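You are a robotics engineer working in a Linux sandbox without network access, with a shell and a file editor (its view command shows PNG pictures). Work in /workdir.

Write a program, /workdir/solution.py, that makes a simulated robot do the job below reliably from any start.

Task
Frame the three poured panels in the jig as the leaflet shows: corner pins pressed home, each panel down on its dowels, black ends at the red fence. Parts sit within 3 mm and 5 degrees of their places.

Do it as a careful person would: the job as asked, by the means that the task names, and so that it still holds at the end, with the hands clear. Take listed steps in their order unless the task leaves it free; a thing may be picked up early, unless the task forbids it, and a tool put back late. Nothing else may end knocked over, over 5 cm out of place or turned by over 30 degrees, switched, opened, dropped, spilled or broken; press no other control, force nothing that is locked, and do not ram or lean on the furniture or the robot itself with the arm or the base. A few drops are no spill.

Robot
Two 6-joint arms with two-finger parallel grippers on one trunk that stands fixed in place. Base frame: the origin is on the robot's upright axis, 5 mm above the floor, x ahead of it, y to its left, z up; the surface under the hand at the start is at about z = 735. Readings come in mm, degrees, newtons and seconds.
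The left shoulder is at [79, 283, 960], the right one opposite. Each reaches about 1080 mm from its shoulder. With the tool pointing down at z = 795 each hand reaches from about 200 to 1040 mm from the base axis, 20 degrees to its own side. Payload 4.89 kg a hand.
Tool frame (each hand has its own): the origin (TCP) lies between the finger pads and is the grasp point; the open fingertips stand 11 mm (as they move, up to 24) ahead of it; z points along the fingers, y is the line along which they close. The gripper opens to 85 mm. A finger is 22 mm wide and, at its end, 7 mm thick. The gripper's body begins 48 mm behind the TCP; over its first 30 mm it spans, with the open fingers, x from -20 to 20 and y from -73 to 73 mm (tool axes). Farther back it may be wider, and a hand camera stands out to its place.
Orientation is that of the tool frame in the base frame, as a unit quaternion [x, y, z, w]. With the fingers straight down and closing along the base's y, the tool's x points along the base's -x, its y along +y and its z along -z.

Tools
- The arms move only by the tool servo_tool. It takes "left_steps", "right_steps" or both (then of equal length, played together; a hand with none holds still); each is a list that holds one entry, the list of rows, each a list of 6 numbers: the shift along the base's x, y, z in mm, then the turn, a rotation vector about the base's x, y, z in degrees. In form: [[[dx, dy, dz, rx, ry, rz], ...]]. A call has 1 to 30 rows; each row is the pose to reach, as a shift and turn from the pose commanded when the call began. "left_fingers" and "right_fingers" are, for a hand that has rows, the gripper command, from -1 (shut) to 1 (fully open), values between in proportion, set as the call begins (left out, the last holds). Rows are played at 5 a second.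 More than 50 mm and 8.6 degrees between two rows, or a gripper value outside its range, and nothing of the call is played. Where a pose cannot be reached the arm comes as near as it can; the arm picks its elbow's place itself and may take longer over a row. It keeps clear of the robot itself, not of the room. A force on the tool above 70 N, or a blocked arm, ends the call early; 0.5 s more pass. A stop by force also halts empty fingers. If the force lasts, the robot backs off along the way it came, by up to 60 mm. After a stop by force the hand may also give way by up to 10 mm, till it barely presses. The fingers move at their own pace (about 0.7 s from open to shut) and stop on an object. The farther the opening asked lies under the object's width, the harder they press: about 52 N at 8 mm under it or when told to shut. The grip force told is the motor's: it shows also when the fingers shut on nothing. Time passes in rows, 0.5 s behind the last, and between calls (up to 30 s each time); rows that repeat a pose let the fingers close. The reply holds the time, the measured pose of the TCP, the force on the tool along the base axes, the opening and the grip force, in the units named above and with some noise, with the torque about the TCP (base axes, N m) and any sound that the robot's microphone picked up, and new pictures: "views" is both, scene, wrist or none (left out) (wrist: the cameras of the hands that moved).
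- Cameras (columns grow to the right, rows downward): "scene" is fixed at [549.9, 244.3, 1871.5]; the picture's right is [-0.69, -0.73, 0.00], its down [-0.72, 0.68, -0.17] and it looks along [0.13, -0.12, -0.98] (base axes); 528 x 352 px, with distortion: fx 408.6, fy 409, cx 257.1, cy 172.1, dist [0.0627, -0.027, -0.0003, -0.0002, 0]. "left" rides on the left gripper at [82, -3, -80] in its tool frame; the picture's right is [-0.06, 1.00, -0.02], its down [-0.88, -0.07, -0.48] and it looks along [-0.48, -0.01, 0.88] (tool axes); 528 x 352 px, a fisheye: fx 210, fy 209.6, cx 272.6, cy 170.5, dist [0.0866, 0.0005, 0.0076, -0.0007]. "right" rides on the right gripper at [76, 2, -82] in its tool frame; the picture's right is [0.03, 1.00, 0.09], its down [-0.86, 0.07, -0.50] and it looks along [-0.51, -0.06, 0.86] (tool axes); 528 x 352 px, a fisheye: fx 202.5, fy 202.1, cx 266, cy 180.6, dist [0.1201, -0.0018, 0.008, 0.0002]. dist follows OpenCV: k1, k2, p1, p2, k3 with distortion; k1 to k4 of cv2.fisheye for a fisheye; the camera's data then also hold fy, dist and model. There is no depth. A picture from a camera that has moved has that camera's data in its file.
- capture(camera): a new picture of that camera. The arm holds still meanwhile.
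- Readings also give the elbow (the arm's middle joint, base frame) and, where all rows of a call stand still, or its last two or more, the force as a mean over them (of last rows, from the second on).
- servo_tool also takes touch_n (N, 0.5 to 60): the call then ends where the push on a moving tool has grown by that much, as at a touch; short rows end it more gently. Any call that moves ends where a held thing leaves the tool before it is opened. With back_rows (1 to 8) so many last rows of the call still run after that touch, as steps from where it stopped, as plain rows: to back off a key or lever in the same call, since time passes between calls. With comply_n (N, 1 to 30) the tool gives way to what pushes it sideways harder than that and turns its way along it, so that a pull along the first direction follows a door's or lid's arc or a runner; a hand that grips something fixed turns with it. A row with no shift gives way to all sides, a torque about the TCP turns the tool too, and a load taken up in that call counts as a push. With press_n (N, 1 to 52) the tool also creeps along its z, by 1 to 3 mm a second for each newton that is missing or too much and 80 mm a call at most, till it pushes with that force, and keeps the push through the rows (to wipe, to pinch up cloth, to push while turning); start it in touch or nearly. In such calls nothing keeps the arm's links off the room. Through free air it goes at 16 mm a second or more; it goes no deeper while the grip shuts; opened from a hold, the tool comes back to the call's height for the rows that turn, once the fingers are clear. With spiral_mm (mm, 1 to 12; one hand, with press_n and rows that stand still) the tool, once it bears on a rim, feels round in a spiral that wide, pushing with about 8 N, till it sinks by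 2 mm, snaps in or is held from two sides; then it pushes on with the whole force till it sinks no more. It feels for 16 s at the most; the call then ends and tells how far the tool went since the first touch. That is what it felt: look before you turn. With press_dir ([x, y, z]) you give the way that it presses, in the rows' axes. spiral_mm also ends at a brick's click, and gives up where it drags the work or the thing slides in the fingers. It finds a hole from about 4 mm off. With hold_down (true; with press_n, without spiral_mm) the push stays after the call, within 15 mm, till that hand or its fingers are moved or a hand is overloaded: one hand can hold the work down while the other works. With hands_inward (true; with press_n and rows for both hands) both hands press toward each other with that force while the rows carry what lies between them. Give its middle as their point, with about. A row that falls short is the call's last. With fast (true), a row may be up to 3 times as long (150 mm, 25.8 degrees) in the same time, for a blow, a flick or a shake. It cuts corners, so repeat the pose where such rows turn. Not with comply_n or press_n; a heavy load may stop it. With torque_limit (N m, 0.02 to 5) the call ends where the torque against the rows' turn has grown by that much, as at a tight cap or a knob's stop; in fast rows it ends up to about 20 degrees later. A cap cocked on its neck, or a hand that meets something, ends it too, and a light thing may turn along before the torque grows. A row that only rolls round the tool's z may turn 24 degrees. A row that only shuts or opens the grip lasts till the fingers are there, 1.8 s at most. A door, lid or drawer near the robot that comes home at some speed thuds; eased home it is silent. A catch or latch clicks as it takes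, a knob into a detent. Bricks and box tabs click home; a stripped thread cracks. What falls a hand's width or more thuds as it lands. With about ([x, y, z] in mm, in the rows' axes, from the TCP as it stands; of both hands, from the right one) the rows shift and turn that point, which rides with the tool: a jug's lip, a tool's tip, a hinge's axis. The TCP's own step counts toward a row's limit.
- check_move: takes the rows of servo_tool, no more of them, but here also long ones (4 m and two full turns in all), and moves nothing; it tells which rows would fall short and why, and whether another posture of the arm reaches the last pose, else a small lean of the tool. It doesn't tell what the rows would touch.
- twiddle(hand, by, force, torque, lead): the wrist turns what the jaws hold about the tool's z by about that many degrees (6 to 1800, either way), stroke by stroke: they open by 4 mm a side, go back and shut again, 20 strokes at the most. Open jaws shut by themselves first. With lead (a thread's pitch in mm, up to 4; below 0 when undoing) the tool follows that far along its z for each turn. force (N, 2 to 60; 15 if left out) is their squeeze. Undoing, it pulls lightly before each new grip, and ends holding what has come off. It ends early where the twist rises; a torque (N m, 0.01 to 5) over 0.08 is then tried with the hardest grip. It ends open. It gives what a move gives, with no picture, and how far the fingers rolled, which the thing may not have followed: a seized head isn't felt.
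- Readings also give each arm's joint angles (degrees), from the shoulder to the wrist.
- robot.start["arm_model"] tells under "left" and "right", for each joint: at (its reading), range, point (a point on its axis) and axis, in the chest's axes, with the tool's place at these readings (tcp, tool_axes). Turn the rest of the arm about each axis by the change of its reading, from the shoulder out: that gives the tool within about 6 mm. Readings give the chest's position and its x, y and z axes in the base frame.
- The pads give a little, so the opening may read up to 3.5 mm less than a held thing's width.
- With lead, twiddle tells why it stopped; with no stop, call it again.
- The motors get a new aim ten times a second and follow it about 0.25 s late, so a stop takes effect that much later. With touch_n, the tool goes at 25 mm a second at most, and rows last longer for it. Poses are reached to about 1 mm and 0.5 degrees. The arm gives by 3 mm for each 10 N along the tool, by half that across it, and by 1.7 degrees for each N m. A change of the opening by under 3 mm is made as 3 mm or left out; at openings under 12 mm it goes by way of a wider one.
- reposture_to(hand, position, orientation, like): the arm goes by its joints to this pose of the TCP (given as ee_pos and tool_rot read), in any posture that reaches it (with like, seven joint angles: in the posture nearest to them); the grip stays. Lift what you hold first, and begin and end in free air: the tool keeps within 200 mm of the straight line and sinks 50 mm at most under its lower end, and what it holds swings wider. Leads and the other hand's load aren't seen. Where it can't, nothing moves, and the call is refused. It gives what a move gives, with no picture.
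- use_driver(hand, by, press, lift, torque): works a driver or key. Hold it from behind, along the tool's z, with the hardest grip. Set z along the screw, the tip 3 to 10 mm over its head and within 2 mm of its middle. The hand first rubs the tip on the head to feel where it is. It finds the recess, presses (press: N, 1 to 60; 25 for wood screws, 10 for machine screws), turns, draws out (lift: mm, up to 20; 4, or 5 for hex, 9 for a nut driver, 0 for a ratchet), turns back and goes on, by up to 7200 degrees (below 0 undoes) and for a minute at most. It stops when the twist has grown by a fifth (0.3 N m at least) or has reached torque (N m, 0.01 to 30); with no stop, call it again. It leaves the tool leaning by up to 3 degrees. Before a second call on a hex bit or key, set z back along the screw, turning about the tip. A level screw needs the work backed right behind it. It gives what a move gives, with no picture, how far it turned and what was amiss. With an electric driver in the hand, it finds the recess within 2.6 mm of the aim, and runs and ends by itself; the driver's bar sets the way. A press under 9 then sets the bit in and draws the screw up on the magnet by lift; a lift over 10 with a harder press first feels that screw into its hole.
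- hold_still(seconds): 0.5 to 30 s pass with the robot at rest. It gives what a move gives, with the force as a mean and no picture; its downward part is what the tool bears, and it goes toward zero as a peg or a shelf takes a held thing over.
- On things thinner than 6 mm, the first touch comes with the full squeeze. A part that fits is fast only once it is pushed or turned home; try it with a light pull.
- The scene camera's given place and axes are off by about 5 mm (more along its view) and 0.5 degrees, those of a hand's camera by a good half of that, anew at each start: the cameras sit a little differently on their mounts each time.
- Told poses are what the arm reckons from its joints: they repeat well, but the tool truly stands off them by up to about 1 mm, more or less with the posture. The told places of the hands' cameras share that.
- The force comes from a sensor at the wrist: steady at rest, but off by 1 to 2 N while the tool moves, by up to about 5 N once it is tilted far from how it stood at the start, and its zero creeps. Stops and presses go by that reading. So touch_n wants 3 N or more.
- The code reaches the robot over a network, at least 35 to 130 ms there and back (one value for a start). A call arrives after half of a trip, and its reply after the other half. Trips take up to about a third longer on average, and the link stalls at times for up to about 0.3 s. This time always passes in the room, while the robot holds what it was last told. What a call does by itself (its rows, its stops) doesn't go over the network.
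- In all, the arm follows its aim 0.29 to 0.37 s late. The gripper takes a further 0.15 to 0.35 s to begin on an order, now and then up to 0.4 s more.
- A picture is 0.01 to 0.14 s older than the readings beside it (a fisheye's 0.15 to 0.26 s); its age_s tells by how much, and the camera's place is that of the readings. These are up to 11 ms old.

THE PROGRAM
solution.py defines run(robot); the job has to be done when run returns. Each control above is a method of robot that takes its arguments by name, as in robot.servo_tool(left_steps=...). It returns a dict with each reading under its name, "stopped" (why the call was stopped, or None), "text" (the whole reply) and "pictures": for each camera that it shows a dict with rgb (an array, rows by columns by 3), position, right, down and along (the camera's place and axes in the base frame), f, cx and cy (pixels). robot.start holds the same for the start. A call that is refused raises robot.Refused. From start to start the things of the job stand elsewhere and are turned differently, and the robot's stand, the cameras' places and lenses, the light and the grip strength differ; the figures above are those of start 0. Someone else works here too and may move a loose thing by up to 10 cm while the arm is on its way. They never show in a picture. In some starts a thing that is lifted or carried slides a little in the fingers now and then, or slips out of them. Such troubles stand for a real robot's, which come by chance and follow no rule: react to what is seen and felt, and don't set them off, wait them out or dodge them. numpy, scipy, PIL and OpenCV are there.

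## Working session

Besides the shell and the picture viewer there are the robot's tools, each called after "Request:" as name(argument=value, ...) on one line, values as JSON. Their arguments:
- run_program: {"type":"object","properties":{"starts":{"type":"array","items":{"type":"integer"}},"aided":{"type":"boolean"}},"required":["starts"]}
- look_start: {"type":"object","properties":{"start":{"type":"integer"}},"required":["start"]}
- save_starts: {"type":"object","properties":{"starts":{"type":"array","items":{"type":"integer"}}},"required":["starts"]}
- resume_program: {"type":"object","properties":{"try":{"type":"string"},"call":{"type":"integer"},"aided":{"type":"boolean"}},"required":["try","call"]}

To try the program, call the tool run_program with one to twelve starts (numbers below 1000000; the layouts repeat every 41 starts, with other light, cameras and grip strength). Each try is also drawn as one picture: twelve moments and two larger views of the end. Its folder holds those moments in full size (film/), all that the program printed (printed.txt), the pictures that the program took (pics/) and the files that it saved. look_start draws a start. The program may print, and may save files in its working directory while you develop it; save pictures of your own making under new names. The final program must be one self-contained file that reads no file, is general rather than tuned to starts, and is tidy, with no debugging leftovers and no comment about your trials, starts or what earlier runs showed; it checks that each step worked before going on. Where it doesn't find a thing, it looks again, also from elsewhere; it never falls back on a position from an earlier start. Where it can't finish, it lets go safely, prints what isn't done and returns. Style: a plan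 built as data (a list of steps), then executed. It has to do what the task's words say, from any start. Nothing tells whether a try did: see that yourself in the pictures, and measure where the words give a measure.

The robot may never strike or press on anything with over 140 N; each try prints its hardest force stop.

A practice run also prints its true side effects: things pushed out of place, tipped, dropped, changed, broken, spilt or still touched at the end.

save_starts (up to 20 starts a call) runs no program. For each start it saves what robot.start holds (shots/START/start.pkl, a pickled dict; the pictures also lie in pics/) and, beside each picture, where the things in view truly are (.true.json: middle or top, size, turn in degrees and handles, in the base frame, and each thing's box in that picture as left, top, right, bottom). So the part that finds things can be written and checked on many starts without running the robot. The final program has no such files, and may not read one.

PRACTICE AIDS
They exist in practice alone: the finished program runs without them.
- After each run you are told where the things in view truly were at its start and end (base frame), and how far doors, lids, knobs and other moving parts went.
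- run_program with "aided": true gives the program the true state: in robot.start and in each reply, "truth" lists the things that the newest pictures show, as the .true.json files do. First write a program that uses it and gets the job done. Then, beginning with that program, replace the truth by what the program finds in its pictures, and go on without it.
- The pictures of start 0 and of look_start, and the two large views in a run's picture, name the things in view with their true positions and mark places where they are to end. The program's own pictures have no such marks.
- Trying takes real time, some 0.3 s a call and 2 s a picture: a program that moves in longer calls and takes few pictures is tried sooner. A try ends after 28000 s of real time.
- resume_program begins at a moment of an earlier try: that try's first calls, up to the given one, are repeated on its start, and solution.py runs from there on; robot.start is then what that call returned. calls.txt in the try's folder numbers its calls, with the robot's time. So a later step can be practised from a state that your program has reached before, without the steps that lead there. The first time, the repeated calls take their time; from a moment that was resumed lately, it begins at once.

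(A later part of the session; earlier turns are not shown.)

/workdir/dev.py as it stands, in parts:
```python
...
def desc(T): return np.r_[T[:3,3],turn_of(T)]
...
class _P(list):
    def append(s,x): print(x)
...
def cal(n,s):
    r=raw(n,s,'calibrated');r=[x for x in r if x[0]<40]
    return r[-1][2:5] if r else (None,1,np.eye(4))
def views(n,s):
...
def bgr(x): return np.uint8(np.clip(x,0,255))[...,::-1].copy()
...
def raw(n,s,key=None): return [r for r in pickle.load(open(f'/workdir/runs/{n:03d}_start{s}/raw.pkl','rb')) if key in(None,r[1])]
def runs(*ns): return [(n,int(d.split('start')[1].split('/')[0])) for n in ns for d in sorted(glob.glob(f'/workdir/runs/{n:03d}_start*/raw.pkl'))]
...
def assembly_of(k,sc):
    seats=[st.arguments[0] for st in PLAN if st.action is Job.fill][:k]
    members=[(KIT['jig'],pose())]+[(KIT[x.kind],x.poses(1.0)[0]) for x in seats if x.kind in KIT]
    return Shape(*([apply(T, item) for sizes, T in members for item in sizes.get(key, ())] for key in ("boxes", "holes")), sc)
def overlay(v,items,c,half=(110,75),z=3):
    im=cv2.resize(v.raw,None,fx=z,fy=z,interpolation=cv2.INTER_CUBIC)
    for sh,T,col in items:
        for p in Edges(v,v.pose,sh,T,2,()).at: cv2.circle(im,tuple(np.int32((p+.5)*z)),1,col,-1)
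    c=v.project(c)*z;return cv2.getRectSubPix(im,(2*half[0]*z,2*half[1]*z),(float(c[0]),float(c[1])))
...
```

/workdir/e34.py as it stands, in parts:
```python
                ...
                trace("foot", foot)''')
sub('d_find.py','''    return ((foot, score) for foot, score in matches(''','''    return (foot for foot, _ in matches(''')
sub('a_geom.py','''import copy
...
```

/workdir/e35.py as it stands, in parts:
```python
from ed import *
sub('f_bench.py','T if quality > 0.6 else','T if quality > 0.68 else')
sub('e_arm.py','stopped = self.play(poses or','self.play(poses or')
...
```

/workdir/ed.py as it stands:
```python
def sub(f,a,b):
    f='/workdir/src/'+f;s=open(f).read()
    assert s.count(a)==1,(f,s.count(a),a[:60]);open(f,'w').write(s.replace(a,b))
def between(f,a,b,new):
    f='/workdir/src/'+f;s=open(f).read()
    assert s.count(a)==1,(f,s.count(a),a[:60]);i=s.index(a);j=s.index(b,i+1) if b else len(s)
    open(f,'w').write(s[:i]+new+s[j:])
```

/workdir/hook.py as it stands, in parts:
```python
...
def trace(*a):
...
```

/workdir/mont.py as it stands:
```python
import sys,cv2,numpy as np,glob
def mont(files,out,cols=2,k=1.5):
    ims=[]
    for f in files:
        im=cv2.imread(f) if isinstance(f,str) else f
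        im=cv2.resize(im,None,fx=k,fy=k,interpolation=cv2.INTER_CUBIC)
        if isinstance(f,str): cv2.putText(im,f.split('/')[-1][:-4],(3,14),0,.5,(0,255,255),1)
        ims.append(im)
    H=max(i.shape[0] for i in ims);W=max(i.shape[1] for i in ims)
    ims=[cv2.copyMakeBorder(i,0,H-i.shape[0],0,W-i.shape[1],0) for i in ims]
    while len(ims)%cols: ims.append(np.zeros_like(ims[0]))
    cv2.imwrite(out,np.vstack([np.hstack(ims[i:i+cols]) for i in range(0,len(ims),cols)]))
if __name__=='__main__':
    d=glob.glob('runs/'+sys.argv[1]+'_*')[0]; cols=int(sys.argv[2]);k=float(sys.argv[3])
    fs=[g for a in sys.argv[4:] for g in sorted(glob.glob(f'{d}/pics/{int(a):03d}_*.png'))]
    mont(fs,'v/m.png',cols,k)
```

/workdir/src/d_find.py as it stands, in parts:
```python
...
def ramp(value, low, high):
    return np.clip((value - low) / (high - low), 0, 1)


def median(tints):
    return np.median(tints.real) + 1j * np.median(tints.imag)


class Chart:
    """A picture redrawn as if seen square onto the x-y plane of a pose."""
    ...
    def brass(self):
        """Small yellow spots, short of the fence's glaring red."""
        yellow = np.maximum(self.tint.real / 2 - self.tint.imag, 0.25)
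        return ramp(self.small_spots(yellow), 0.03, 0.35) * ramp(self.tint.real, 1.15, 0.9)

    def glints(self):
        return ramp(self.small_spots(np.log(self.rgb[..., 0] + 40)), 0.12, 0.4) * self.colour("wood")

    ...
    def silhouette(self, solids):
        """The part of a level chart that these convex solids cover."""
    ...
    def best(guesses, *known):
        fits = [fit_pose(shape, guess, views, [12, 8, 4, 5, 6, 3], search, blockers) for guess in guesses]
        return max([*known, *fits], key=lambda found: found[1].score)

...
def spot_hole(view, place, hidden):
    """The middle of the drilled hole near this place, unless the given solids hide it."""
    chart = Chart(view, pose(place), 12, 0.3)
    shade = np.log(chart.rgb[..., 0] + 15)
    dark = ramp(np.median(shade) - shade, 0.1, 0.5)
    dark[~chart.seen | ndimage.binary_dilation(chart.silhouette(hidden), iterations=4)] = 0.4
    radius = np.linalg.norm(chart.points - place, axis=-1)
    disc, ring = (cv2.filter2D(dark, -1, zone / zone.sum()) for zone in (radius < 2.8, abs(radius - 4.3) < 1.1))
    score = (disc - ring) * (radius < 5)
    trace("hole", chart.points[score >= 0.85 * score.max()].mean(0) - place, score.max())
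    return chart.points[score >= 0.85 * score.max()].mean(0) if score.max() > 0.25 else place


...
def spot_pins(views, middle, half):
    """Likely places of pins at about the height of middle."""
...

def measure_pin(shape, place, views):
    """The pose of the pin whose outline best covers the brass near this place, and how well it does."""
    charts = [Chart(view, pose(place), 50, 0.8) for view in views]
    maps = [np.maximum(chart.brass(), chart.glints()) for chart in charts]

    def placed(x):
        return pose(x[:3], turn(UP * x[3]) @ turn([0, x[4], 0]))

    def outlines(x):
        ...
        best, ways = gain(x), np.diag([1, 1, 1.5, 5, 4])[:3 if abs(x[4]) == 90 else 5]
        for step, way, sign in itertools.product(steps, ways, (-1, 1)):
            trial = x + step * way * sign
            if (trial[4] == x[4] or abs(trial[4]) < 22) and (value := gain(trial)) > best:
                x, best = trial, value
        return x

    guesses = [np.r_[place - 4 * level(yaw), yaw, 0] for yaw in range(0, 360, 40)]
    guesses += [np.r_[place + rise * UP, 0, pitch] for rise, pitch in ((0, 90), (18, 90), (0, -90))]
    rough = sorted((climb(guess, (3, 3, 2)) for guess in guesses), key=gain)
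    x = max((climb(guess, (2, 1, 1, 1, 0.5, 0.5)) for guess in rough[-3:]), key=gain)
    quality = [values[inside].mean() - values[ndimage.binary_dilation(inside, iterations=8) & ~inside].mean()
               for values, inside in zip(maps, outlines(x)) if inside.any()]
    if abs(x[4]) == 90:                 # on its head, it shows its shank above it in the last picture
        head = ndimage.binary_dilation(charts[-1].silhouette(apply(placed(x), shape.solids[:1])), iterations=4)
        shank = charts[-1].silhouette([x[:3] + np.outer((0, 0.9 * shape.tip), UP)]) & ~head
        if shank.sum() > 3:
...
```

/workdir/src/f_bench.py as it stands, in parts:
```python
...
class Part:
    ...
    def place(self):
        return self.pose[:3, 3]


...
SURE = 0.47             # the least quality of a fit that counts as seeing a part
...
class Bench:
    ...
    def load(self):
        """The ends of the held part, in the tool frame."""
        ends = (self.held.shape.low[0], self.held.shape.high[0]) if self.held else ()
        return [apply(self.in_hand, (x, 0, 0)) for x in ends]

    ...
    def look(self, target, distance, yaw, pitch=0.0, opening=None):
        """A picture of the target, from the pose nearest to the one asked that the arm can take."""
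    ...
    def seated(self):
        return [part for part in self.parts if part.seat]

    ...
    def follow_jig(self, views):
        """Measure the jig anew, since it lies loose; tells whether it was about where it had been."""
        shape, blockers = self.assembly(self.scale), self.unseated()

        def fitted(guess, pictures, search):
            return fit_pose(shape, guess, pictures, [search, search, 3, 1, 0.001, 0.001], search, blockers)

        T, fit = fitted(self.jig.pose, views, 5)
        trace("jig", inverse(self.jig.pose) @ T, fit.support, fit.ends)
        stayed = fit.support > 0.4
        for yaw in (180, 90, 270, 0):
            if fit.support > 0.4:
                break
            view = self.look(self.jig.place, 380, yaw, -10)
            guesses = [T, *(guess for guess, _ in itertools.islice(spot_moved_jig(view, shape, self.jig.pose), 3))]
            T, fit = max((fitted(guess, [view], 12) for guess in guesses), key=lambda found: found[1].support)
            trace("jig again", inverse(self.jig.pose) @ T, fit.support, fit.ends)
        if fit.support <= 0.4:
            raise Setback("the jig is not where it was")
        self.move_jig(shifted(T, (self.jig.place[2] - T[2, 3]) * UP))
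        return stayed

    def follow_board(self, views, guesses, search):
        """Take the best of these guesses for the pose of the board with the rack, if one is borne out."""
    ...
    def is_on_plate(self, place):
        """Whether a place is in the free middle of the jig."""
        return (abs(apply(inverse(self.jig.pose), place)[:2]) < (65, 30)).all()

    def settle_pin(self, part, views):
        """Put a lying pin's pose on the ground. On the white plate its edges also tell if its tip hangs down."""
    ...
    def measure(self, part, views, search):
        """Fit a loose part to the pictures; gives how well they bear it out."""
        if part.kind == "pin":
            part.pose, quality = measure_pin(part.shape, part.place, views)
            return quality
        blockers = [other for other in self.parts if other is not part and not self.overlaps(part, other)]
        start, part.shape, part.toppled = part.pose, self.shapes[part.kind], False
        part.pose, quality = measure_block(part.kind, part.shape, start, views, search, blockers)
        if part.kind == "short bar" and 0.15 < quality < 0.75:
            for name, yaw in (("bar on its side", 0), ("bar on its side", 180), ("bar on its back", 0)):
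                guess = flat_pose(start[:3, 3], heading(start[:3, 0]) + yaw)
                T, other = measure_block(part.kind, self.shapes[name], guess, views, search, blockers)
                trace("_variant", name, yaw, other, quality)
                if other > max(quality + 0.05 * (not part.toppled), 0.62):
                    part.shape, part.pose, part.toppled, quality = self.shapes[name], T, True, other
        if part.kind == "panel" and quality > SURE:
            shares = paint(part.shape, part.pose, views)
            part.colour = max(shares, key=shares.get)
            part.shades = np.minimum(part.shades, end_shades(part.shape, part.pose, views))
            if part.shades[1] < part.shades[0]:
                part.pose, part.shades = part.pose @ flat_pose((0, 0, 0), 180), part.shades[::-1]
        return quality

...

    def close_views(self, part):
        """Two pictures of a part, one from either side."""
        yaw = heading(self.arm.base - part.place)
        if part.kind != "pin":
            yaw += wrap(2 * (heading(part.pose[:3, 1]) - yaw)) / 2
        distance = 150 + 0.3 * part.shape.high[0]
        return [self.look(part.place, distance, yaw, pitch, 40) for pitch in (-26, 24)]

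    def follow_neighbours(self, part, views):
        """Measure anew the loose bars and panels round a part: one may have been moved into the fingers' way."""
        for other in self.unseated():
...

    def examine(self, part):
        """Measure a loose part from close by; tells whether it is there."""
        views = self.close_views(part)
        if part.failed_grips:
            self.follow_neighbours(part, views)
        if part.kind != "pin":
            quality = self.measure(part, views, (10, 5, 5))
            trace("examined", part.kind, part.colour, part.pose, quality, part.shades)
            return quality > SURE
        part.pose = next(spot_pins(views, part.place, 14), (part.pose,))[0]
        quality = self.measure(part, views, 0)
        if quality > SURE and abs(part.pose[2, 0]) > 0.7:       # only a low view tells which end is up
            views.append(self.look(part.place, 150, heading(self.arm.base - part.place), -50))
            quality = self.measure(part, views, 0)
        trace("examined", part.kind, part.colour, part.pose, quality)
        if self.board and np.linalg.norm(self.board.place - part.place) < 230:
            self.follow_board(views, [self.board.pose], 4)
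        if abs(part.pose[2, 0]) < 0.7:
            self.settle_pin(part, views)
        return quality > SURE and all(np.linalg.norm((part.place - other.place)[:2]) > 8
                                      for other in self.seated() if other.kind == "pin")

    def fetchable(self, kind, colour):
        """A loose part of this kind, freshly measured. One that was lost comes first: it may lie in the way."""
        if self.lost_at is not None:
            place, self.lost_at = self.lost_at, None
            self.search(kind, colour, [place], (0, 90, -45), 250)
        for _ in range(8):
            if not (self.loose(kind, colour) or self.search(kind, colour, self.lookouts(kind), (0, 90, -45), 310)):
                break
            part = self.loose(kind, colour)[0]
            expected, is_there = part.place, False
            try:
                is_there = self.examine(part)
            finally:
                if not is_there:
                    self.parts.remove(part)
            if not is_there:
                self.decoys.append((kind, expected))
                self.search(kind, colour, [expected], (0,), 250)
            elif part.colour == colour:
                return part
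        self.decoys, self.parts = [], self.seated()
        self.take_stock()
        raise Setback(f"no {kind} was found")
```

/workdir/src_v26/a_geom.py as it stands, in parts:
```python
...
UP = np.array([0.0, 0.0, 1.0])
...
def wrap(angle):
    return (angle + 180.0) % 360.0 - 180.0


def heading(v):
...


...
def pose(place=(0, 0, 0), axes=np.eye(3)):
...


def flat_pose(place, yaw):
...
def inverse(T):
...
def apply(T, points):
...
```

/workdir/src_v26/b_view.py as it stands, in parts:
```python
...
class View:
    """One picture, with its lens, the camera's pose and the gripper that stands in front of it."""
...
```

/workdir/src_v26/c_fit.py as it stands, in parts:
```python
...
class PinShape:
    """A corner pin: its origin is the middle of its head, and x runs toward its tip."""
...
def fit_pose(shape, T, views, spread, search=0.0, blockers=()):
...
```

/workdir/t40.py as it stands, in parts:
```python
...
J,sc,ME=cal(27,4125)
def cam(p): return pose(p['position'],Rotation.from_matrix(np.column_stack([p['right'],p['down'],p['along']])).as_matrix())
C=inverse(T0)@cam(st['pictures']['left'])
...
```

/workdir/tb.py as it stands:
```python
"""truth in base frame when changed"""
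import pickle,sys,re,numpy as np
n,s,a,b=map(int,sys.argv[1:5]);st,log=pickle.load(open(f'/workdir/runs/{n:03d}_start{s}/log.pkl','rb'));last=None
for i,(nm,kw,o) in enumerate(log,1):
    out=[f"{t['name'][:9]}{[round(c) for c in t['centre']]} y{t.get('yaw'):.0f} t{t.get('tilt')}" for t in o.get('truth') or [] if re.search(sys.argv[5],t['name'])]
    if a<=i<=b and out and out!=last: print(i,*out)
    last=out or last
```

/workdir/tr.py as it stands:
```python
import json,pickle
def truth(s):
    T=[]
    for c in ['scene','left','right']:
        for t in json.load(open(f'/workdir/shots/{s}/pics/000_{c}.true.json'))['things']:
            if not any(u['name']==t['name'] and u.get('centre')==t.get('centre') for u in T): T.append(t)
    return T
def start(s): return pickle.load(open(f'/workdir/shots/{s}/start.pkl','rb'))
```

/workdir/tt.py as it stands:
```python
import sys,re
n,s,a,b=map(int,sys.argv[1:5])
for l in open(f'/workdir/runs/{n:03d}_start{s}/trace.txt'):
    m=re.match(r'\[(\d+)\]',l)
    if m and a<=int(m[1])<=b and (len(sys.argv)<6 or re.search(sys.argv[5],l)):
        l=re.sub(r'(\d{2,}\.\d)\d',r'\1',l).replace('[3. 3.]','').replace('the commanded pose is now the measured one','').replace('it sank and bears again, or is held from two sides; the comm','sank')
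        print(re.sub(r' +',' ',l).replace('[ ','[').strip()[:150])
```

```bash
cd /workdir && tail -n +60 dev.py; cat hook.py; cat t32.py
```

```text
    seats=[st.arguments[0] for st in PLAN if st.action is Job.fill][:k]
    members=[(KIT['jig'],pose())]+[(KIT[x.kind],x.poses(1.0)[0]) for x in seats if x.kind in KIT]
    return Shape(*([apply(T, item) for sizes, T in members for item in sizes.get(key, ())] for key in ("boxes", "holes")), sc)
def overlay(v,items,c,half=(110,75),z=3):
    im=cv2.resize(v.raw,None,fx=z,fy=z,interpolation=cv2.INTER_CUBIC)
    for sh,T,col in items:
        for p in Edges(v,v.pose,sh,T,2,()).at: cv2.circle(im,tuple(np.int32((p+.5)*z)),1,col,-1)
    c=v.project(c)*z;return cv2.getRectSubPix(im,(2*half[0]*z,2*half[1]*z),(float(c[0]),float(c[1])))
def aims():
    C=pickle.load(open('/workdir/aims.pkl','rb'))
    for c in C:
        v=View.__new__(View);v.__dict__=c['view'];v.rgb=cv2.GaussianBlur(np.float32(v.raw[...,::-1]),(0,0),0.6);v.light=255*(v.rgb/255)**1.8;c['view']=v
    return C


import pickle, time, zlib
np.set_printoptions(precision=2, suppress=True, linewidth=200)
LOG = []
RAW = []
def trace(*a):
    RAW.append((len(LOG), *[x if not isinstance(x, Exception) else str(x) for x in a]))
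    if a[0].startswith("_"): return
    def f(x):
        if isinstance(x, np.ndarray) and x.shape == (4, 4):
            return np.r_[x[:3, 3], Rotation.from_matrix(x[:3, :3]).as_euler('ZYX', degrees=True)]
        return round(float(x), 3) if isinstance(x, (float, np.floating)) else x
    import warnings
    with warnings.catch_warnings():
        warnings.simplefilter('ignore'); TRACE.append(' '.join(map(str, [f'[{len(LOG)}]', *map(f, a)])))
TRACE = []
class Logged:
    def __init__(s, robot): s.r = robot; s.start = robot.start; s.Refused = robot.Refused
    def __getattr__(s, name):
        def call(**kw):
            o = getattr(s.r, name)(**kw); LOG.append((name, kw, dict(o))); return o
        return call
_run = run
def run(robot):
    t = time.time(); c = time.process_time()
    try: _run(Logged(robot))
    finally:
        trace('real', time.time() - t, 'cpu', time.process_time() - c)
        open('trace.txt', 'w').write('\n'.join(TRACE) + '\n')
        for _, _, o in LOG:
            o['pictures'] = {k: {a: b for a, b in p.items() if a != 'rgb'} for k, p in (o.get('pictures') or {}).items()}
        pickle.dump(RAW, open('raw.pkl', 'wb'))
        pickle.dump((dict(robot.start), LOG), open('log.pkl', 'wb'))
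from dev import *
for n,s in runs(*map(int,sys.argv[1:])):
    st,log=pickle.load(open(f'runs/{n:03d}_start{s}/log.pkl','rb'));out=[];cur=None
    for r in raw(n,s):
        if r[1]=='_aim':
            if cur: out.append(' '.join(cur))
            cur=[''] if r[2]=='pin' else None
            if cur: home=(r[4]@r[5])[:3,3]
        if cur is None: continue
        if r[1] in('lowered','press','pin proud','pin pressed'):
            o=log[r[0]-1][2];T=o.get('truth') or []
            p=[t for t in T if 'corner' in t['name'] and np.linalg.norm((t['centre']-home)[:2])<8];b=[t for t in T if 'long frame' in t['name']]
            z=f"{p[0]['centre'][2]-b[0]['centre'][2]-4.7:.1f}" if p and b else '?'
            cur.append({'lowered':'L','pin proud':'/','pin pressed':'>'}.get(r[1]) or f"{'S' if r[3] else ''}{r[5]:.0f}N:");cur[-1]+=z
    if cur: out.append(' '.join(cur))
    print(s,' |'.join(out[:5]))
```

```bash
cd /workdir && python t32.py 28 | cut -c1-220; python - <<'E'
import pickle,glob,re,numpy as np
from scipy.spatial.transform import Rotation as R
for d in ['028_start4935','025_start1006','025_start2010']:
    st,log=pickle.load(open(f'runs/{d}/log.pkl','rb'))
    for i,(nm,kw,o) in enumerate(log,1):
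        if kw.get('touch_n',0)>50:
            s='left' if 'left_steps' in kw else 'right';p=log[i-2][2]
            print(d[-4:],i,o['stopped'][:80],np.round(np.subtract(o[s+'_ee_pos'],p[s+'_ee_pos']),1),np.round(R.from_quat(p[s+'_tool_rot']).as_matrix()[:,2],2),round(o['clock']-p['clock'],1),o[s+'_force'])
st,log=pickle.load(open(f'runs/028_start4935/log.pkl','rb'));print(log[251][2]['text'][:600])
E
```

```text
4922  L11.3 5N:7.3 /6.3 >0.3 | L15.3 3N:7.3 /6.3 >0.3 | L11.3 5N:7.3 /7.3 >0.3 | L15.3 4N:7.3 /7.3 >0.3
4924  L15.3 11N:15.3 S2N:6.3 /6.3 >-0.7 | L10.3 10N:10.3 13N:5.3 /5.3 >0.3 | L15.3 11N:15.3 S3N:5.3 /5.3 >0.3 | L15.3 11N:15.3 S3N:8.3 /8.3 >0.3
4925  L12.3 4N:9.3 /8.3 >0.3 | L9.3 6N:6.3 /6.3 >0.3 | L11.3 6N:10.3 13N:5.3 /5.3 >0.3 | L17.3 10N:17.3 S1N:4.3 /3.3 >0.3
4926  L9.3 7N:6.3 /5.3 >-0.7 | L6.3 7N:3.3 /3.3 >-0.7 | L14.3 10N:14.3 S1N:4.3 /4.3 >-0.7 | L9.3 7N:5.3 /5.3 >-0.7
4928  L10.3 6N:6.3 /6.3 >-0.7 | L15.3 7N:9.3 12N:5.3 /5.3 >-0.7 | L11.3 5N:8.3 /8.3 >-0.7 | L11.3 5N:7.3 /7.3 >-0.7
4929  L18.3 8N:18.3 S2N:7.3 /7.3 >1.3 | L18.3 9N:18.3 S0N:8.3 10N:6.3 /6.3 >1.3 | L18.3 11N:18.3 S9N:18.3 | L18.3 11N:18.3 S8N:18.3 | L18.3 8N:18.3 S9N:18.3
4931  L14.3 4N:7.3 /7.3 >0.3 | L15.3 8N:10.3 14N:6.3 /6.3 >0.3 | L11.3 7N:6.3 /6.3 >0.3 | L12.3 9N:11.3 11N:7.3 /7.3 >0.3
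4932  L13.3 4N:7.3 /5.3 >-0.7 | L5.3 10N:5.3 /5.3 >-0.7 | L5.3 6N:2.3 /2.3 >-0.7 | L14.3 9N:14.3 S8N:2.3 /1.3 >-0.7
4933  L12.3 4N:7.3 /7.3 >0.3 | L17.3 10N:17.3 S1N:6.3 /6.3 >0.3 | L13.3 4N:7.3 /7.3 >0.3 | L14.3 9N:12.3 11N:6.3 /6.3 >0.3
4935  L12.3 7N:11.3 13N:11.3 /9.3 >0.3 | L13.3 7N:11.3 11N:11.3 /13.3 >0.3 | L15.3 7N:11.3 8N:11.3 /13.3 >0.3 | L15.3 7N:11.3 11N:11.3 /13.3 >0.3
4936  L10.3 9N:10.3 13N:6.3 /6.3 >-0.7 | L14.3 7N:11.3 10N:6.3 /6.3 >-0.7 | L11.3 8N:11.3 8N:6.3 /6.3 >0.3 | L11.3 9N:10.3 11N:5.3 /5.3 >-0.7
4938  L6.3 10N:6.3 /4.3 >-0.7 | L14.3 4N:2.3 /0.3 >-0.7 | L14.3 2N:6.3 /4.3 >-0.7 | L14.3 13N:5.3 /4.3 >-0.7
4935 252 stopped in row 15 (left hand): the force on the tool passed its limit at 103 N ( [  0.6   2.  -10.6] [-0.  0. -1.] 3.5 [-0.4, 0.6, 4.9]
4935 296 stopped in row 23 (left hand): the force on the tool changed by as much as was a [  2.8   1.8 -13.4] [-0. -0. -1.] 5.1 [0.9, -0.7, 3.5]
4935 339 stopped in row 16 (left hand): the force on the tool changed by as much as was a [  2.8   1.4 -13.3] [ 0.  0. -1.] 3.8 [1.3, -0.7, 1.1]
4935 384 stopped in row 23 (left hand): the force on the tool changed by as much as was a [  1.8   0.5 -13. ] [-0.    0.01 -1.  ] 5.2 [1.5, -0.6, 2.8]
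1006 239 stopped in row 22 (left hand): the force on the tool changed by as much as was a [  0.9   0.  -12.4] [ 0.    0.01 -1.  ] 5.0 [1.1, 0.8, 3.4]
1006 310 stopped in row 18 (right hand): the force on the tool passed its limit at 84 N ( [ 1.4  1.1 -6.7] [-0.  0. -1.] 3.9 [-0.6, -0.5, 3.1]
1006 363 stopped in row 19 (left hand): the force on the tool changed by as much as was a [ 0.7 -0.9 -7.8] [-0.01  0.   -1.  ] 4.3 [-0.4, 0.6, 3.9]
1006 409 stopped in row 19 (left hand): the force on the tool passed its limit at 80 N (t [ 1.2 -1.2 -7.6] [ 0.  0. -1.] 4.3 [-0.9, 0.6, 3.1]
2010 209 stopped in row 20 (left hand): the force on the tool changed by as much as was a [ 0.  -0.2 -6.5] [-0.  0. -1.] 4.6 [-0.5, -0.3, 4.6]
2010 254 stopped in row 23 (left hand): the force on the tool changed by as much as was a [ 0.7  0.  -6.2] [ 0.  0. -1.] 5.1 [-3.9, -0.6, 7.3]
2010 299 stopped in row 20 (left hand): the force on the tool changed by as much as was a [ 0.4 -0.4 -5.9] [ 0.  0. -1.] 4.5 [-0.8, -0.5, 4.6]
2010 346 stopped in row 17 (left hand): the force on the tool passed its limit at 73 N (t [ 0.3 -0.5 -6.5] [ 0. -0. -1.] 3.7 [-2.0, 1.7, 4.8]
clock: 433.1
left_ee_pos: [458.0, 500.8, 801.7]
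left_tool_rot: [-0.259, 0.966, 0.002, 0.0]
left_force: [-0.4, 0.6, 4.9]
left_wrist_torque: [-0.11, 0.04, 0.01]
left_grip_width: 0.0
left_grip_force: 14.2
left_joint angles: [-30.6, 10.7, 0.0, 137.8, 148.6, 90.2, -0.5]
left_elbow: [131.1, 453.9, 1378.0]
right_ee_pos: [40.2, -775.3, 1039.9]
right_tool_rot: [0.708, 0.706, -0.003, 0.001]
right_force: [0.9, -0.5, 0.5]
right_wrist_torque: [0.07, 0.15, 0.03]
right_grip_width: 85.1
right_grip_force: 0.1
right_joint angles: [-115.3, -21.7, 0.0, 122.5, 101.1, 90.1, -25.2]
right_elbow: [133.0, -281.1, 1355.
```

```bash
cd /workdir && grep -l "aims.pkl" *.py; grep -l "aims()" *.py; cat $(grep -l "aims.pkl" t*.py mk*.py 2>/dev/null | head -1); python - <<'E'
from dev import *
n,s=28,4929
V=views(n,s);_,sc,_=cal(n,s);ims=[]
r=[r for r in raw(n,s,'_aim') if r[0]==241][0];J=r[4]
sh=assembly_of(4,sc);v=V[287]
t=[t for t in v.truth if 'jig' in t['name']][0];print(t['centre'],t['yaw'],desc(J))
Tt=flat_pose([*t['centre'][:2],J[2,3]],t['yaw'])
for g,name in((J,'prior'),(Tt,'true')):
  for search in (5,2,0):
    T,f=fit_pose(sh,g,[v],[5,5,3,1,.001,.001],search);print(name,search,desc(inverse(Tt)@T),f.support,f.ends)
    if name=='prior' and search==5 or name=='true' and search==0: ims.append(overlay(v,[(sh,T,(0,255,255))],apply(J,(90,-20,10)),(150,75),2))
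cv2.imwrite('o.png',np.hstack(ims))
E
```

```text
dev.py
mk.py
dev.py
t20.py
t21.py
t22.py
# collect follow_jig cases
from dev import *
C=[]
for n,s in runs(*map(int,sys.argv[1:])):
    R=raw(n,s)
    if not any(r[1]=='_aim' for r in R): continue
    V=views(n,s);k=-1;names=[];bias=None
    for i,r in enumerate(R):
        if r[1]=='calibrated': sc=r[3]
        if r[1]=='STEP' and r[2].startswith('seat') and r[2] not in names: names.append(r[2])
        if r[1]=='_aim' and R[i-1][1]=='jig':
            v=V[r[0]];v.clear;tj=nearest(v,'jig',r[4][:3,3])
            C.append(dict(id=(n,s,r[0]),kind=r[2],view=v.__dict__,sc=sc,k=len(names)-1,prior=r[4]@inverse(R[i-1][2]),got=r[4],goal=r[5],part=r[3],true=tj['centre'] if tj else None,tpart=nearest(v,r[2],r[3][:3,3])))
for c in C:
    for key in('rgb','light'): del c['view'][key]
pickle.dump(C,open('aims.pkl','wb'));print(len(C))
[603.0, 473.0, 750.0] -98.0 [605.09 473.27 752.73  -0.     0.01 -97.38]
prior 5 [-0.98  7.41  1.34 -0.01  0.01  0.86] 0.5737715423390272 0.6779236921595386
prior 2 [ 0.43  2.72  2.3  -0.01  0.01  0.78] 0.6453324608401763 0.699473856160106
prior 0 [ 2.33 -1.47  3.52 -0.01  0.01  0.61] 0.6344476544062956 0.639470650689975
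true 5 [-0.85  6.81  1.43 -0.    0.    0.85] 0.578454128584855 0.6745014204632183
true 2 [ 2.41 -1.46  3.54  0.    0.    0.55] 0.630697030126346 0.6237041610474034
true 0 [ 2.42 -1.45  3.54  0.    0.    0.55] 0.6364645578245175 0.6241915987367496
```

View /workdir/o.png

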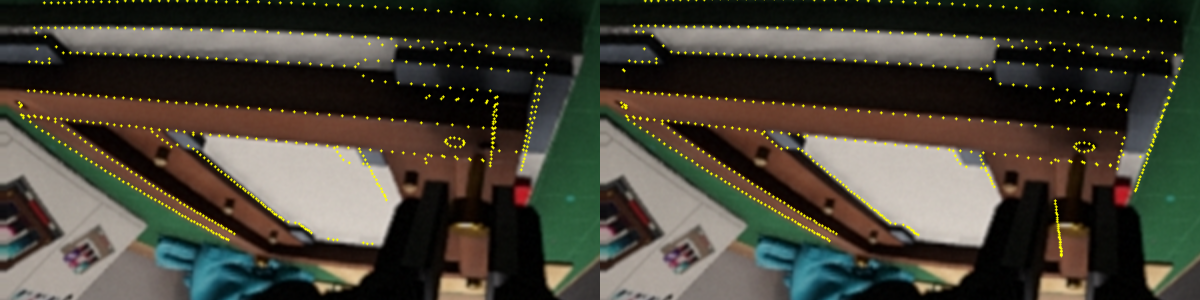

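```bash
cd /workdir && python mk.py 25 28 && cat > t42.py <<'E'
from dev import *
import dev
dev.TRACE=[]
def spot(view, place, hidden, reach):
    chart = Chart(view, pose(place), reach+7, 0.3)
    shade = np.log(chart.rgb[..., 0] + 15)
    radius = np.linalg.norm(chart.points - place, axis=-1)
    dark = ramp(np.median(shade[radius<13]) - shade, 0.1, 0.5)
    dark[~chart.seen | ndimage.binary_dilation(chart.silhouette(hidden), iterations=4)] = 0.4
    disc, ring = (cv2.filter2D(dark, -1, zone / zone.sum()) for zone in (radius < 2.8, abs(radius - 4.3) < 1.1))
    score = (disc - ring) * (radius < reach)
    return chart.points[score >= 0.85 * score.max()].mean(0), score.max()
C=pickle.load(open('aims.pkl','rb'));out=[]
while C:
    c=C.pop(0)
    v=View.__new__(View);v.__dict__=c['view'];v.rgb=cv2.GaussianBlur(np.float32(v.raw[...,::-1]),(0,0),0.6);v.light=255*(v.rgb/255)**1.8
    if c['true'] is None: continue
    sh=assembly_of(c['k'],c['sc']);row=[*c['id'],c['kind']=='pin']
    for search in (5,0):
        T,f=fit_pose(sh,c['prior'],[v],[5,5,3,1,.001,.001],search)
        home=(T@c['goal'])[:3,3];home[2]=(c['prior']@c['goal'])[2,3]
        row+=[np.linalg.norm((T[:3,3]-c['true'])[:2]),f.support,*home[:2]]
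    if c['kind']=='pin':
        ps=PinShape(c['sc']);place=(c['got']@c['goal'])[:3,3]-ps.half_head*UP
        (a,sa),(b,sb)=(spot(v,place,apply(c['part'],ps.solids),r) for r in (5,10))
        row+=[sa,sb,np.linalg.norm(a-b)]
    else: row+=[0,0,0]
    out.append(row)
A=np.array(out);np.save('/tmp/A.npy',A)
d=np.linalg.norm(A[:,6:8]-A[:,10:12],axis=1)
print(len(A),A[:,3].sum());print(np.c_[A[:,[1,2,3,4,5,8,9]],d][d>1.5])
P=A[A[:,3]>0];print(np.percentile(P[:,12],[5,25,50]));print(P[(P[:,14]>1)|(P[:,12]<.25)][:,[1,2,12,13,14]])
E
time python t42.py
```

```text
254
254 102.0
[[1004.    292.      1.      4.38    0.5     3.59    0.14    7.76]
 [1006.    349.      1.      8.83    0.72    7.49    0.47    2.23]
 [1006.    448.      0.      6.67    0.8     1.17    0.29    7.8 ]
 [1021.    349.      0.      3.36    0.58    0.5     0.77    3.51]
 [2001.    356.      0.      2.71    0.48    0.75    0.62    1.99]
 [2003.    282.      1.      4.1     0.61    0.29    0.68    3.96]
 [4924.    341.      0.      4.59    0.57    0.87    0.8     3.75]
 [4926.    346.      0.      5.13    0.55    1.14    0.78    4.18]
 [4926.    397.      0.      5.88    0.51    1.41    0.76    4.48]
 [4929.    197.      1.      4.17    0.68    0.71    0.34    4.11]
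 [4929.    287.      1.      7.81    0.57    2.67    0.64   10.14]
 [4929.    553.      1.      3.64    0.62    7.46    0.61    3.99]
 [4933.    282.      1.      2.61    0.67    2.48    0.85    4.95]]
[0.15 0.57 0.71]
[[1004.    248.      0.5     0.61    8.77]
 [1004.    292.      0.22    0.53   12.28]
 [1004.    338.      0.48    0.48    2.1 ]
 [1006.    349.      0.58    0.77    1.51]
 [1006.    394.      0.36    0.7     2.  ]
 [1021.    321.      0.15    0.2     8.47]
 [4929.    287.      0.      0.54   13.7 ]
 [4929.    297.      0.09    0.84   10.15]
 [4929.    325.      0.17    0.85    8.09]
 [4929.    335.      0.17    0.86    8.81]
 [4929.    363.      0.17    0.88    8.66]
 [4929.    373.      0.16    0.77    8.09]
 [4929.    401.      0.21    0.79    8.03]
 [4929.    411.      0.22    0.79    9.79]
 [4929.    439.      0.21    0.86    8.16]
 [4929.    449.      0.2     0.82    8.97]
 [4929.    477.      0.18    0.86    8.58]
 [4929.    487.      0.17    0.86   10.62]
 [4929.    515.      0.15    0.84    8.28]
 [4929.    525.      0.21    0.83    8.43]
 [4929.    553.      0.06    0.8     7.85]
 [4929.    563.      0.13    0.86    8.8 ]]
real	0m44.412s
user	1m8.791s
sys	0m1.299s
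```

```bash
cd /workdir && python - <<'E'
from ed import *
sub('f_bench.py','''        def fitted(guess, pictures, search):
            return fit_pose(shape, guess, pictures, [search, search, 3, 1, 0.001, 0.001], search, blockers)

        T, fit = fitted(self.jig.pose, views, 5)
''','''        def best(guesses, pictures, search):
            fits = [fit_pose(shape, guess, pictures, [search, search, 3, 1, 0.001, 0.001], scan, blockers)
                    for guess in guesses for scan in (0, search)]
            return max(fits, key=lambda found: found[1].support)

        T, fit = best([self.jig.pose], views, 5)
''')
sub('f_bench.py','''            T, fit = max((fitted(guess, [view], 12) for guess in guesses), key=lambda found: found[1].support)
''','''            T, fit = best(guesses, [view], 12)
''')
sub('f_bench.py','''            return quality > SURE
        part.pose = next(spot_pins''','''            return quality > SURE
        if self.is_on_plate(part.place):
            self.follow_jig(views)
        part.pose = next(spot_pins''')
between('d_find.py','    chart = Chart(view, pose(place), 12, 0.3)','    trace("hole"','''    chart = Chart(view, pose(place), 17, 0.3)
    shade, radius = np.log(chart.rgb[..., 0] + 15), np.linalg.norm(chart.points - place, axis=-1)
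    dark = ramp(np.median(shade[radius < 13]) - shade, 0.1, 0.5)
    dark[~chart.seen | ndimage.binary_dilation(chart.silhouette(hidden), iterations=4)] = 0.4
    disc, ring = (cv2.filter2D(dark, -1, zone / zone.sum()) for zone in (radius < 2.8, abs(radius - 4.3) < 1.1))
    score = (disc - ring) * np.interp(radius, (4.5, 10), (1, 0.6), right=0)
''')
E
python tt.py 28 4938 150 1082 'found pin|examined pin|STEP|board' | awk 'NR<=62' | cut -c1-90
```

```text
[161] STEP seat the near left pin
[167] found pin [298.3 226.4 749.1 0. 0. 0. ] True False
[167] found pin [356.3 86.4 749.1 0. 0. 0. ] True False
[167] found pin [444.3 266.4 749.1 0. 0. 0. ] True False
[167] found pin [358.3 136.4 749.1 0. 0. 0. ] True False
[167] board [455.2 149.8 737.1 -96.9 0. 0. ] 0.792 [0.0, 0.79, 0.0, 0.79]
[173] examined pin [446.1 269.0 746.1 -165. -8. 0. ] 0.593
[173] board [455.0 149.6 737.1 -96.9 0. 0. ] 0.793 [0.79]
[189] examined pin [436.3 454.3 750.6 180. -18. 0. ] 0.772
[210] STEP seat the far left pin
[216] examined pin [301.1 226.5 744.6 172.5 20. 0. ] 0.829
[216] board [455.4 149.8 737.1 -96.8 0. 0. ] 0.788 [0.79]
[232] examined pin [437.5 454.4 754.4 180. 20. 0. ] 0.785
[252] STEP seat the near right pin
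[261] examined pin [359.3 133.9 746.8 0. 90. 0. ] 0.463
[261] board [455.1 149.9 737.1 -96.9 0. 0. ] 0.807 [0.81]
[267] board [455.4 150.0 737.1 -96.9 0. 0. ] 0.885 [0.0, 0.89, 0.0, 0.89]
[273] examined pin [356.3 84.9 748.3 82.5 2. 0. ] 0.608
[273] board [455.2 149.9 737.1 -96.9 0. 0. ] 0.857 [0.86]
[289] examined pin [436.8 455.7 754.5 -177.5 14. 0. ] 0.763
[309] STEP seat the far right pin
[315] board [455.2 149.8 737.1 -96.8 0. 0. ] 0.762 [0.0, 0.76, 0.0, 0.76]
[321] found pin [357.8 268.0 761.1 0. 0. 0. ] True False
[321] found pin [531.8 336.0 761.1 0. 0. 0. ] True False
[321] board [456.8 455.5 737.1 -179.8 -0. 0. ] 0.02 [0.02, 0.0, 0.0, 0.02]
[327] examined pin [534.8 336.0 759.6 0. 90. 0. ] 0.325
[327] board [455.2 151.2 737.1 -96.7 -0. 0. ] 0.325 [0.32]
[333] found pin [593.8 250.0 761.1 0. 0. 0. ] True False
[333] board [455.1 150.6 737.1 -96.9 -0. -0. ] 0.324 [0.03, 0.32, 0.28, 0.0]
[339] examined pin [360.8 253.5 740.1 0. 90. 0. ] 0.154
[339] board [455.0 149.5 737.1 -96.9 -0. -0. ] 0.767 [0.77]
[345] board [455.1 149.8 737.1 -96.8 0. 0. ] 0.691 [0.04, 0.69, 0.04, 0.69]
[351] examined pin [600.3 241.0 747.6 0. 90. 0. ] 0.324
[351] board [454.7 149.9 737.1 -96.8 0. 0. ] 0.43 [0.43]
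[357] found pin [715.8 320.0 749.1 0. 0. 0. ] True False
[357] found pin [701.8 256.0 749.1 0. 0. 0. ] True False
[357] board [455.0 149.6 737.1 -96.9 0. -0. ] 0.314 [0.02, 0.02, 0.01, 0.31]
[363] examined pin [720.8 313.5 774.6 0. 90. 0. ] -0.018
[369] found pin [573.8 254.0 749.1 0. 0. 0. ] True False
[369] found pin [757.8 452.0 749.1 0. 0. 0. ] True False
[369] board [797.9 319.1 737.1 -6.42 -0. 0. ] 0.078 [0.04, 0.05, 0.0, 0.08]
[375] examined pin [600.8 245.5 731.1 0. -90. 0. ] 0.114
[375] board [454.8 149.8 737.1 -96.9 0. 0. ] 0.267 [0.27]
[381] board [454.8 150.1 737.1 -96.8 0. -0. ] 0.315 [0.06, 0.32, 0.06, 0.32]
[387] examined pin [751.8 465.0 779.1 0. 90. 0. ] 0.322
[393] found pin [757.8 478.0 749.1 0. 0. 0. ] True False
[393] found pin [765.8 498.0 749.1 0. 0. 0. ] True False
[393] board [799.6 304.9 737.1 -96.5 -0. -0. ] 0.076 [0.03, 0.02, 0.03, 0.08]
[399] examined pin [765.8 496.0 731.1 0. 90. 0. ] 0.174
[405] found pin [731.8 424.0 749.1 0. 0. 0. ] True False
[405] board [814.5 283.3 737.1 -95.8 -0. -0. ] 0.026 [0.0, 0.03, 0.02, 0.03]
[411] examined pin [746.8 438.5 743.1 0. 90. 0. ] 0.304
[417] found pin [757.8 416.0 749.1 0. 0. 0. ] True False
[417] board [801.7 307.7 737.1 -96.6 -0. -0. ] 0.06 [0.03, 0.04, 0.03, 0.06]
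[423] board [455.5 149.7 737.1 -96.9 0. 0. ] 0.897 [0.0, 0.9, 0.0, 0.9]
[429] board [478.4 771.5 737.1 174.9 0. -0. ] 0.0 [0.0, 0.0, 0.0, 0.0]
[430] STEP seat the far right pin
[436] found pin [358.4 134.2 749.1 0. 0. 0. ] True False
[436] board [455.4 149.7 737.1 -96.8 0. 0. ] 0.758 [0.0, 0.76, 0.0, 0.76]
[445] examined pin [358.9 134.2 746.8 0. 90. 0. ] 0.468
[445] board [455.1 149.9 737.1 -96.9 0. 0. ] 0.809 [0.81]
[451] board [455.3 149.8 737.1 -96.8 0. 0. ] 0.9 [0.0, 0.9, 0.0, 0.9]
```

```bash
cd /workdir && python tt.py 28 4938 430 1082 'examined pin +.[ ]*35' | cut -c1-90; python tb.py 28 4938 255 262 corner | cut -c1-200; cat > t43.py <<'E'
from dev import *
ims=[]
for n,s,ks in [(28,4938,(255,258,261)),(25,2019,(250,253)),(25,1006,(338,341))]:
    V=views(n,s);_,sc,_=cal(n,s);r=[r for r in raw(n,s,'examined') if r[0]==ks[-1]][0];T=r[4]
    for k in ks:
        c=Chart(V[k],pose(T[:3,3]),50,0.8);m=np.maximum(c.brass(),c.glints());sil=c.silhouette(apply(T,PinShape(sc).solids[:1 if abs(T[2,0])>.7 else 2]))
        a=bgr(c.rgb);b=bgr(np.dstack([m*255]*3));e=sil&~ndimage.binary_erosion(sil);b[e]=(0,0,255)
        ims.append(np.vstack([cv2.resize(x[25:-25,25:-25],(200,200),interpolation=cv2.INTER_CUBIC) for x in(a,b)]))
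cv2.imwrite('o.png',np.hstack(ims))
E
python t43.py
```

```text
[445] examined pin [358.9 134.2 746.8 0. 90. 0. ] 0.468
[575] examined pin [359.0 134.5 747.6 0. 90. 0. ] 0.463
[611] examined pin [353.1 245.1 744.6 40. 14. -0. ] 0.105
[705] examined pin [359.0 134.1 747.6 0. 90. 0. ] 0.465
[729] examined pin [353.8 249.0 749.1 0. 90. 0. ] 0.091
[871] examined pin [353.4 248.9 749.8 0. 90. 0. ] 0.106
[962] examined pin [358.7 133.3 748.3 90. 2. 0. ] 0.578
```

View /workdir/o.png

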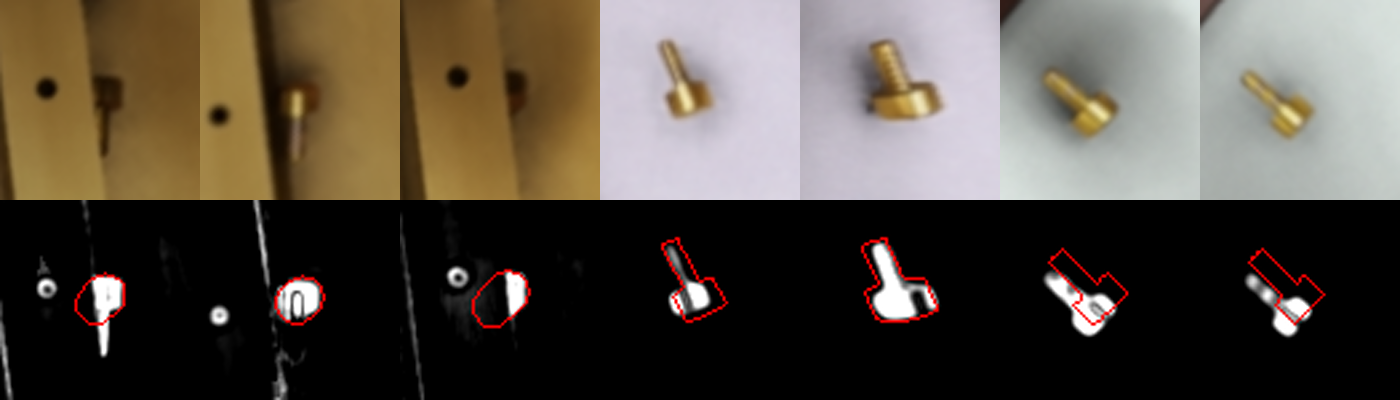

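```bash
cd /workdir && python - <<'E'
from ed import *
sub('d_find.py','def measure_pin(shape, place, views):','def measure_pin(shape, place, views, may_stand=True):')
sub('d_find.py','for rise, pitch in ((0, 90), (18, 90), (0, -90))]','for rise, pitch in ((0, 90), (18, 90), (0, -90)) if may_stand]')
sub('f_bench.py','''        """Fit a loose part to the pictures; gives how well they bear it out."""
        if part.kind == "pin":
            part.pose, quality = measure_pin(part.shape, part.place, views)
            return quality
''','''        """Fit a loose bar or panel to the pictures; gives how well they bear it out."""
''')
sub('f_bench.py','''    def close_views(self, part):
        """Two pictures of a part, one from either side."""
        yaw = heading(self.arm.base - part.place)
''','''    def close_views(self, part, veer=0.0):
        """Two pictures of a part, one from either side."""
        yaw = heading(self.arm.base - part.place) + veer
''')
between('f_bench.py','    def examine(self, part):','    def fetchable(','''    def examine_pin(self, part, views):
        """Find how a loose pin lies or stands; gives how well the pictures bear it out."""
        if self.is_on_plate(part.place):
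            self.follow_jig(views)
        part.pose = next(spot_pins(views, part.place, 14), (part.pose,))[0]
        part.pose, quality = measure_pin(part.shape, part.place, views)
        if quality > SURE and abs(part.pose[2, 0]) > 0.7:       # only a low view tells which end is up
            low_view = self.look(part.place, 150, heading(views[0].eye - views[1].eye), -50)
            part.pose, quality = measure_pin(part.shape, part.place, [*views, low_view])
        if part.pose[2, 0] < -0.7 and part.place[2] < self.table + 23 * self.scale:     # too low to stand in a hole
            part.pose, quality = measure_pin(part.shape, part.place, views, may_stand=False)
        trace("examined", part.kind, part.colour, part.pose, quality)
        if self.board and np.linalg.norm(self.board.place - part.place) < 230:
            self.follow_board(views, [self.board.pose], 4)
        if abs(part.pose[2, 0]) < 0.7:
            self.settle_pin(part, views)
        return quality * all(np.linalg.norm((part.place - other.place)[:2]) > 8
                             for other in self.seated() if other.kind == "pin")

    def examine(self, part):
        """Measure a loose part from close by, a doubtful pin from two more sides; tells whether it is there."""
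        views = self.close_views(part)
        if part.failed_grips:
            self.follow_neighbours(part, views)
        if part.kind != "pin":
            quality = self.measure(part, views, (10, 5, 5))
            trace("examined", part.kind, part.colour, part.pose, quality, part.shades)
        elif 0.35 < (quality := self.examine_pin(part, views)) <= SURE:
            quality = self.examine_pin(part, self.close_views(part, 90))
        return quality > SURE

''')
sub('f_bench.py','''        for _ in range(8):
            if not (self.loose''','''        for _ in range(12):
            if not (self.loose''')
sub('f_bench.py','''                self.search(kind, colour, [expected], (0,), 250)
''','''                if kind != "pin" or part.failed_grips or self.is_on_plate(expected):
                    self.search(kind, colour, [expected], (0,), 250)
''')
E
cat > t44.py <<'E'
from dev import *
import dev
dev.TRACE=[]
for n,s in runs(*range(16,29)):
    R=[r for r in raw(n,s,'examined') if r[2]=='pin' and abs(r[4][2,0])>.7 and r[5]>.4]
    J,sc,_=cal(n,s)
    if not R or J is None: continue
    st,log=pickle.load(open(f'runs/{n:03d}_start{s}/log.pkl','rb'))
    for r in R:
        ts=[t for t in log[r[0]-1][2].get('truth') or [] if 'corner' in t['name']]
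        t=min(ts,key=lambda t:np.linalg.norm(t['centre']-r[4][:3,3]),default=None)
        eyes=[p['position'] for _,_,o in log[:r[0]] for p in o['pictures'].values()][-3:]
        print(n,s,r[0],'up' if r[4][2,0]<0 else 'on head',round((r[4][2,3]-J[2,3])/sc+12,1),round(r[5],2),t and (t['tilt'],int(np.linalg.norm(t['centre']-r[4][:3,3]))),int(wrap(heading(np.subtract(eyes[0],eyes[1]))-heading(eyes[2]-r[4][:3,3]))))
V=views(28,4938);_,sc,_=cal(28,4938)
T,q=measure_pin(PinShape(sc),np.array([359.3,133.9,746.8]),[V[255],V[258]],False);print(desc(T),q)
E
python t44.py
```

```text
17 19 270 up 26.9 0.85 (4, 5) 0
17 27 293 up 36.9 0.79 (31, 7) 0
17 27 310 up 35.4 0.8 (32, 6) 1
18 338 163 up 27.6 0.88 (0, 6) 1
18 338 288 up 48.2 0.86 (0, 5) 1
18 422 344 up 34.9 0.84 (0, 8) 0
18 679 350 up 34.6 0.8 (0, 8) -1
19 932 293 on head 9.4 0.87 (180, 9) 1
22 1003 240 up 27.0 0.83 (4, 5) 1
22 1004 515 up 58.3 0.78 (1, 6) 1
22 1004 551 up 31.3 0.57 (0, 6) 3
22 1004 687 on head 17.5 0.57 (180, 6) -49
22 1004 738 on head 14.3 0.76 (180, 9) 3
22 1006 439 up 44.3 0.79 (0, 5) 1
22 1006 453 up 34.0 0.8 (0, 8) 1
22 1011 276 up 36.9 0.7 (1, 5) -46
22 1024 337 up 33.3 0.77 (0, 7) -2
25 1021 314 up 27.9 0.84 (0, 7) 1
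25 2019 163 up 27.5 0.8 (0, 6) 1
28 4922 159 up 27.6 0.8 (0, 6) 0
28 4926 204 up 24.3 0.85 (0, 6) -3
28 4928 269 up 42.9 0.73 (0, 5) -3
28 4938 261 up 10.4 0.46 (90, 6) -1
28 4938 445 up 10.4 0.47 (90, 6) -1
28 4938 575 up 11.2 0.46 (90, 5) -2
28 4938 705 up 11.2 0.46 (90, 6) -1
28 4938 847 up 34.5 0.82 (0, 8) -2
[359.11 132.96 747.55  -8.38   9.98  79.69] 0.47946447
```

```bash
cd /workdir && python - <<'E'
from ed import *
sub('f_bench.py','self.table + 23 * self.scale:     #','self.table + 20 * self.scale:     #')
E
cat > mkpress.py <<'E'
import sys
open('solution.py','w').write(f'''
import numpy as np
from scipy.spatial.transform import Rotation as R
STEP,PITCH,OPEN={sys.argv[1]},{sys.argv[2]},{sys.argv[3]}
def run(robot):
    def go(rows,**k):
        o=robot.servo_tool(left_steps=[[list(map(float,r)) for r in rows]],**k)
        print(o['clock'],o['left_ee_pos'],o['left_force'],o.get('heard'),(o['stopped'] or '')[:90]);return o
    A=R.from_quat(robot.start['left_tool_rot']).as_matrix()
    if OPEN:
        go([[*(A[:,1]*(OPEN/2+3.5)),0,0,0]]*5,left_fingers=OPEN/42.5-1)
    if PITCH:
        go([[0,0,0,*(A[:,1]*PITCH*t)] for t in (.2,.4,.6,.8,1,1)],about=list(map(float,A[:,2]*23.7-np.sign(PITCH)*11*A[:,0])))
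        go([[*(A[:,0]*11*np.sign(PITCH)),0,0,0]]*2)
    go([[0,0,-2*i,0,0,0] for i in range(1,11)],touch_n=3.5)
    for _ in range(int(np.ceil(1.7/STEP))):
        if go([[0,0,-STEP*i,0,0,0] for i in range(1,31)],touch_n=54)['stopped']: break
    go([[0,0,15,0,0,0]]*2)
''')
E
python mkpress.py 1.76 0 0
```

```text
(no output)
```

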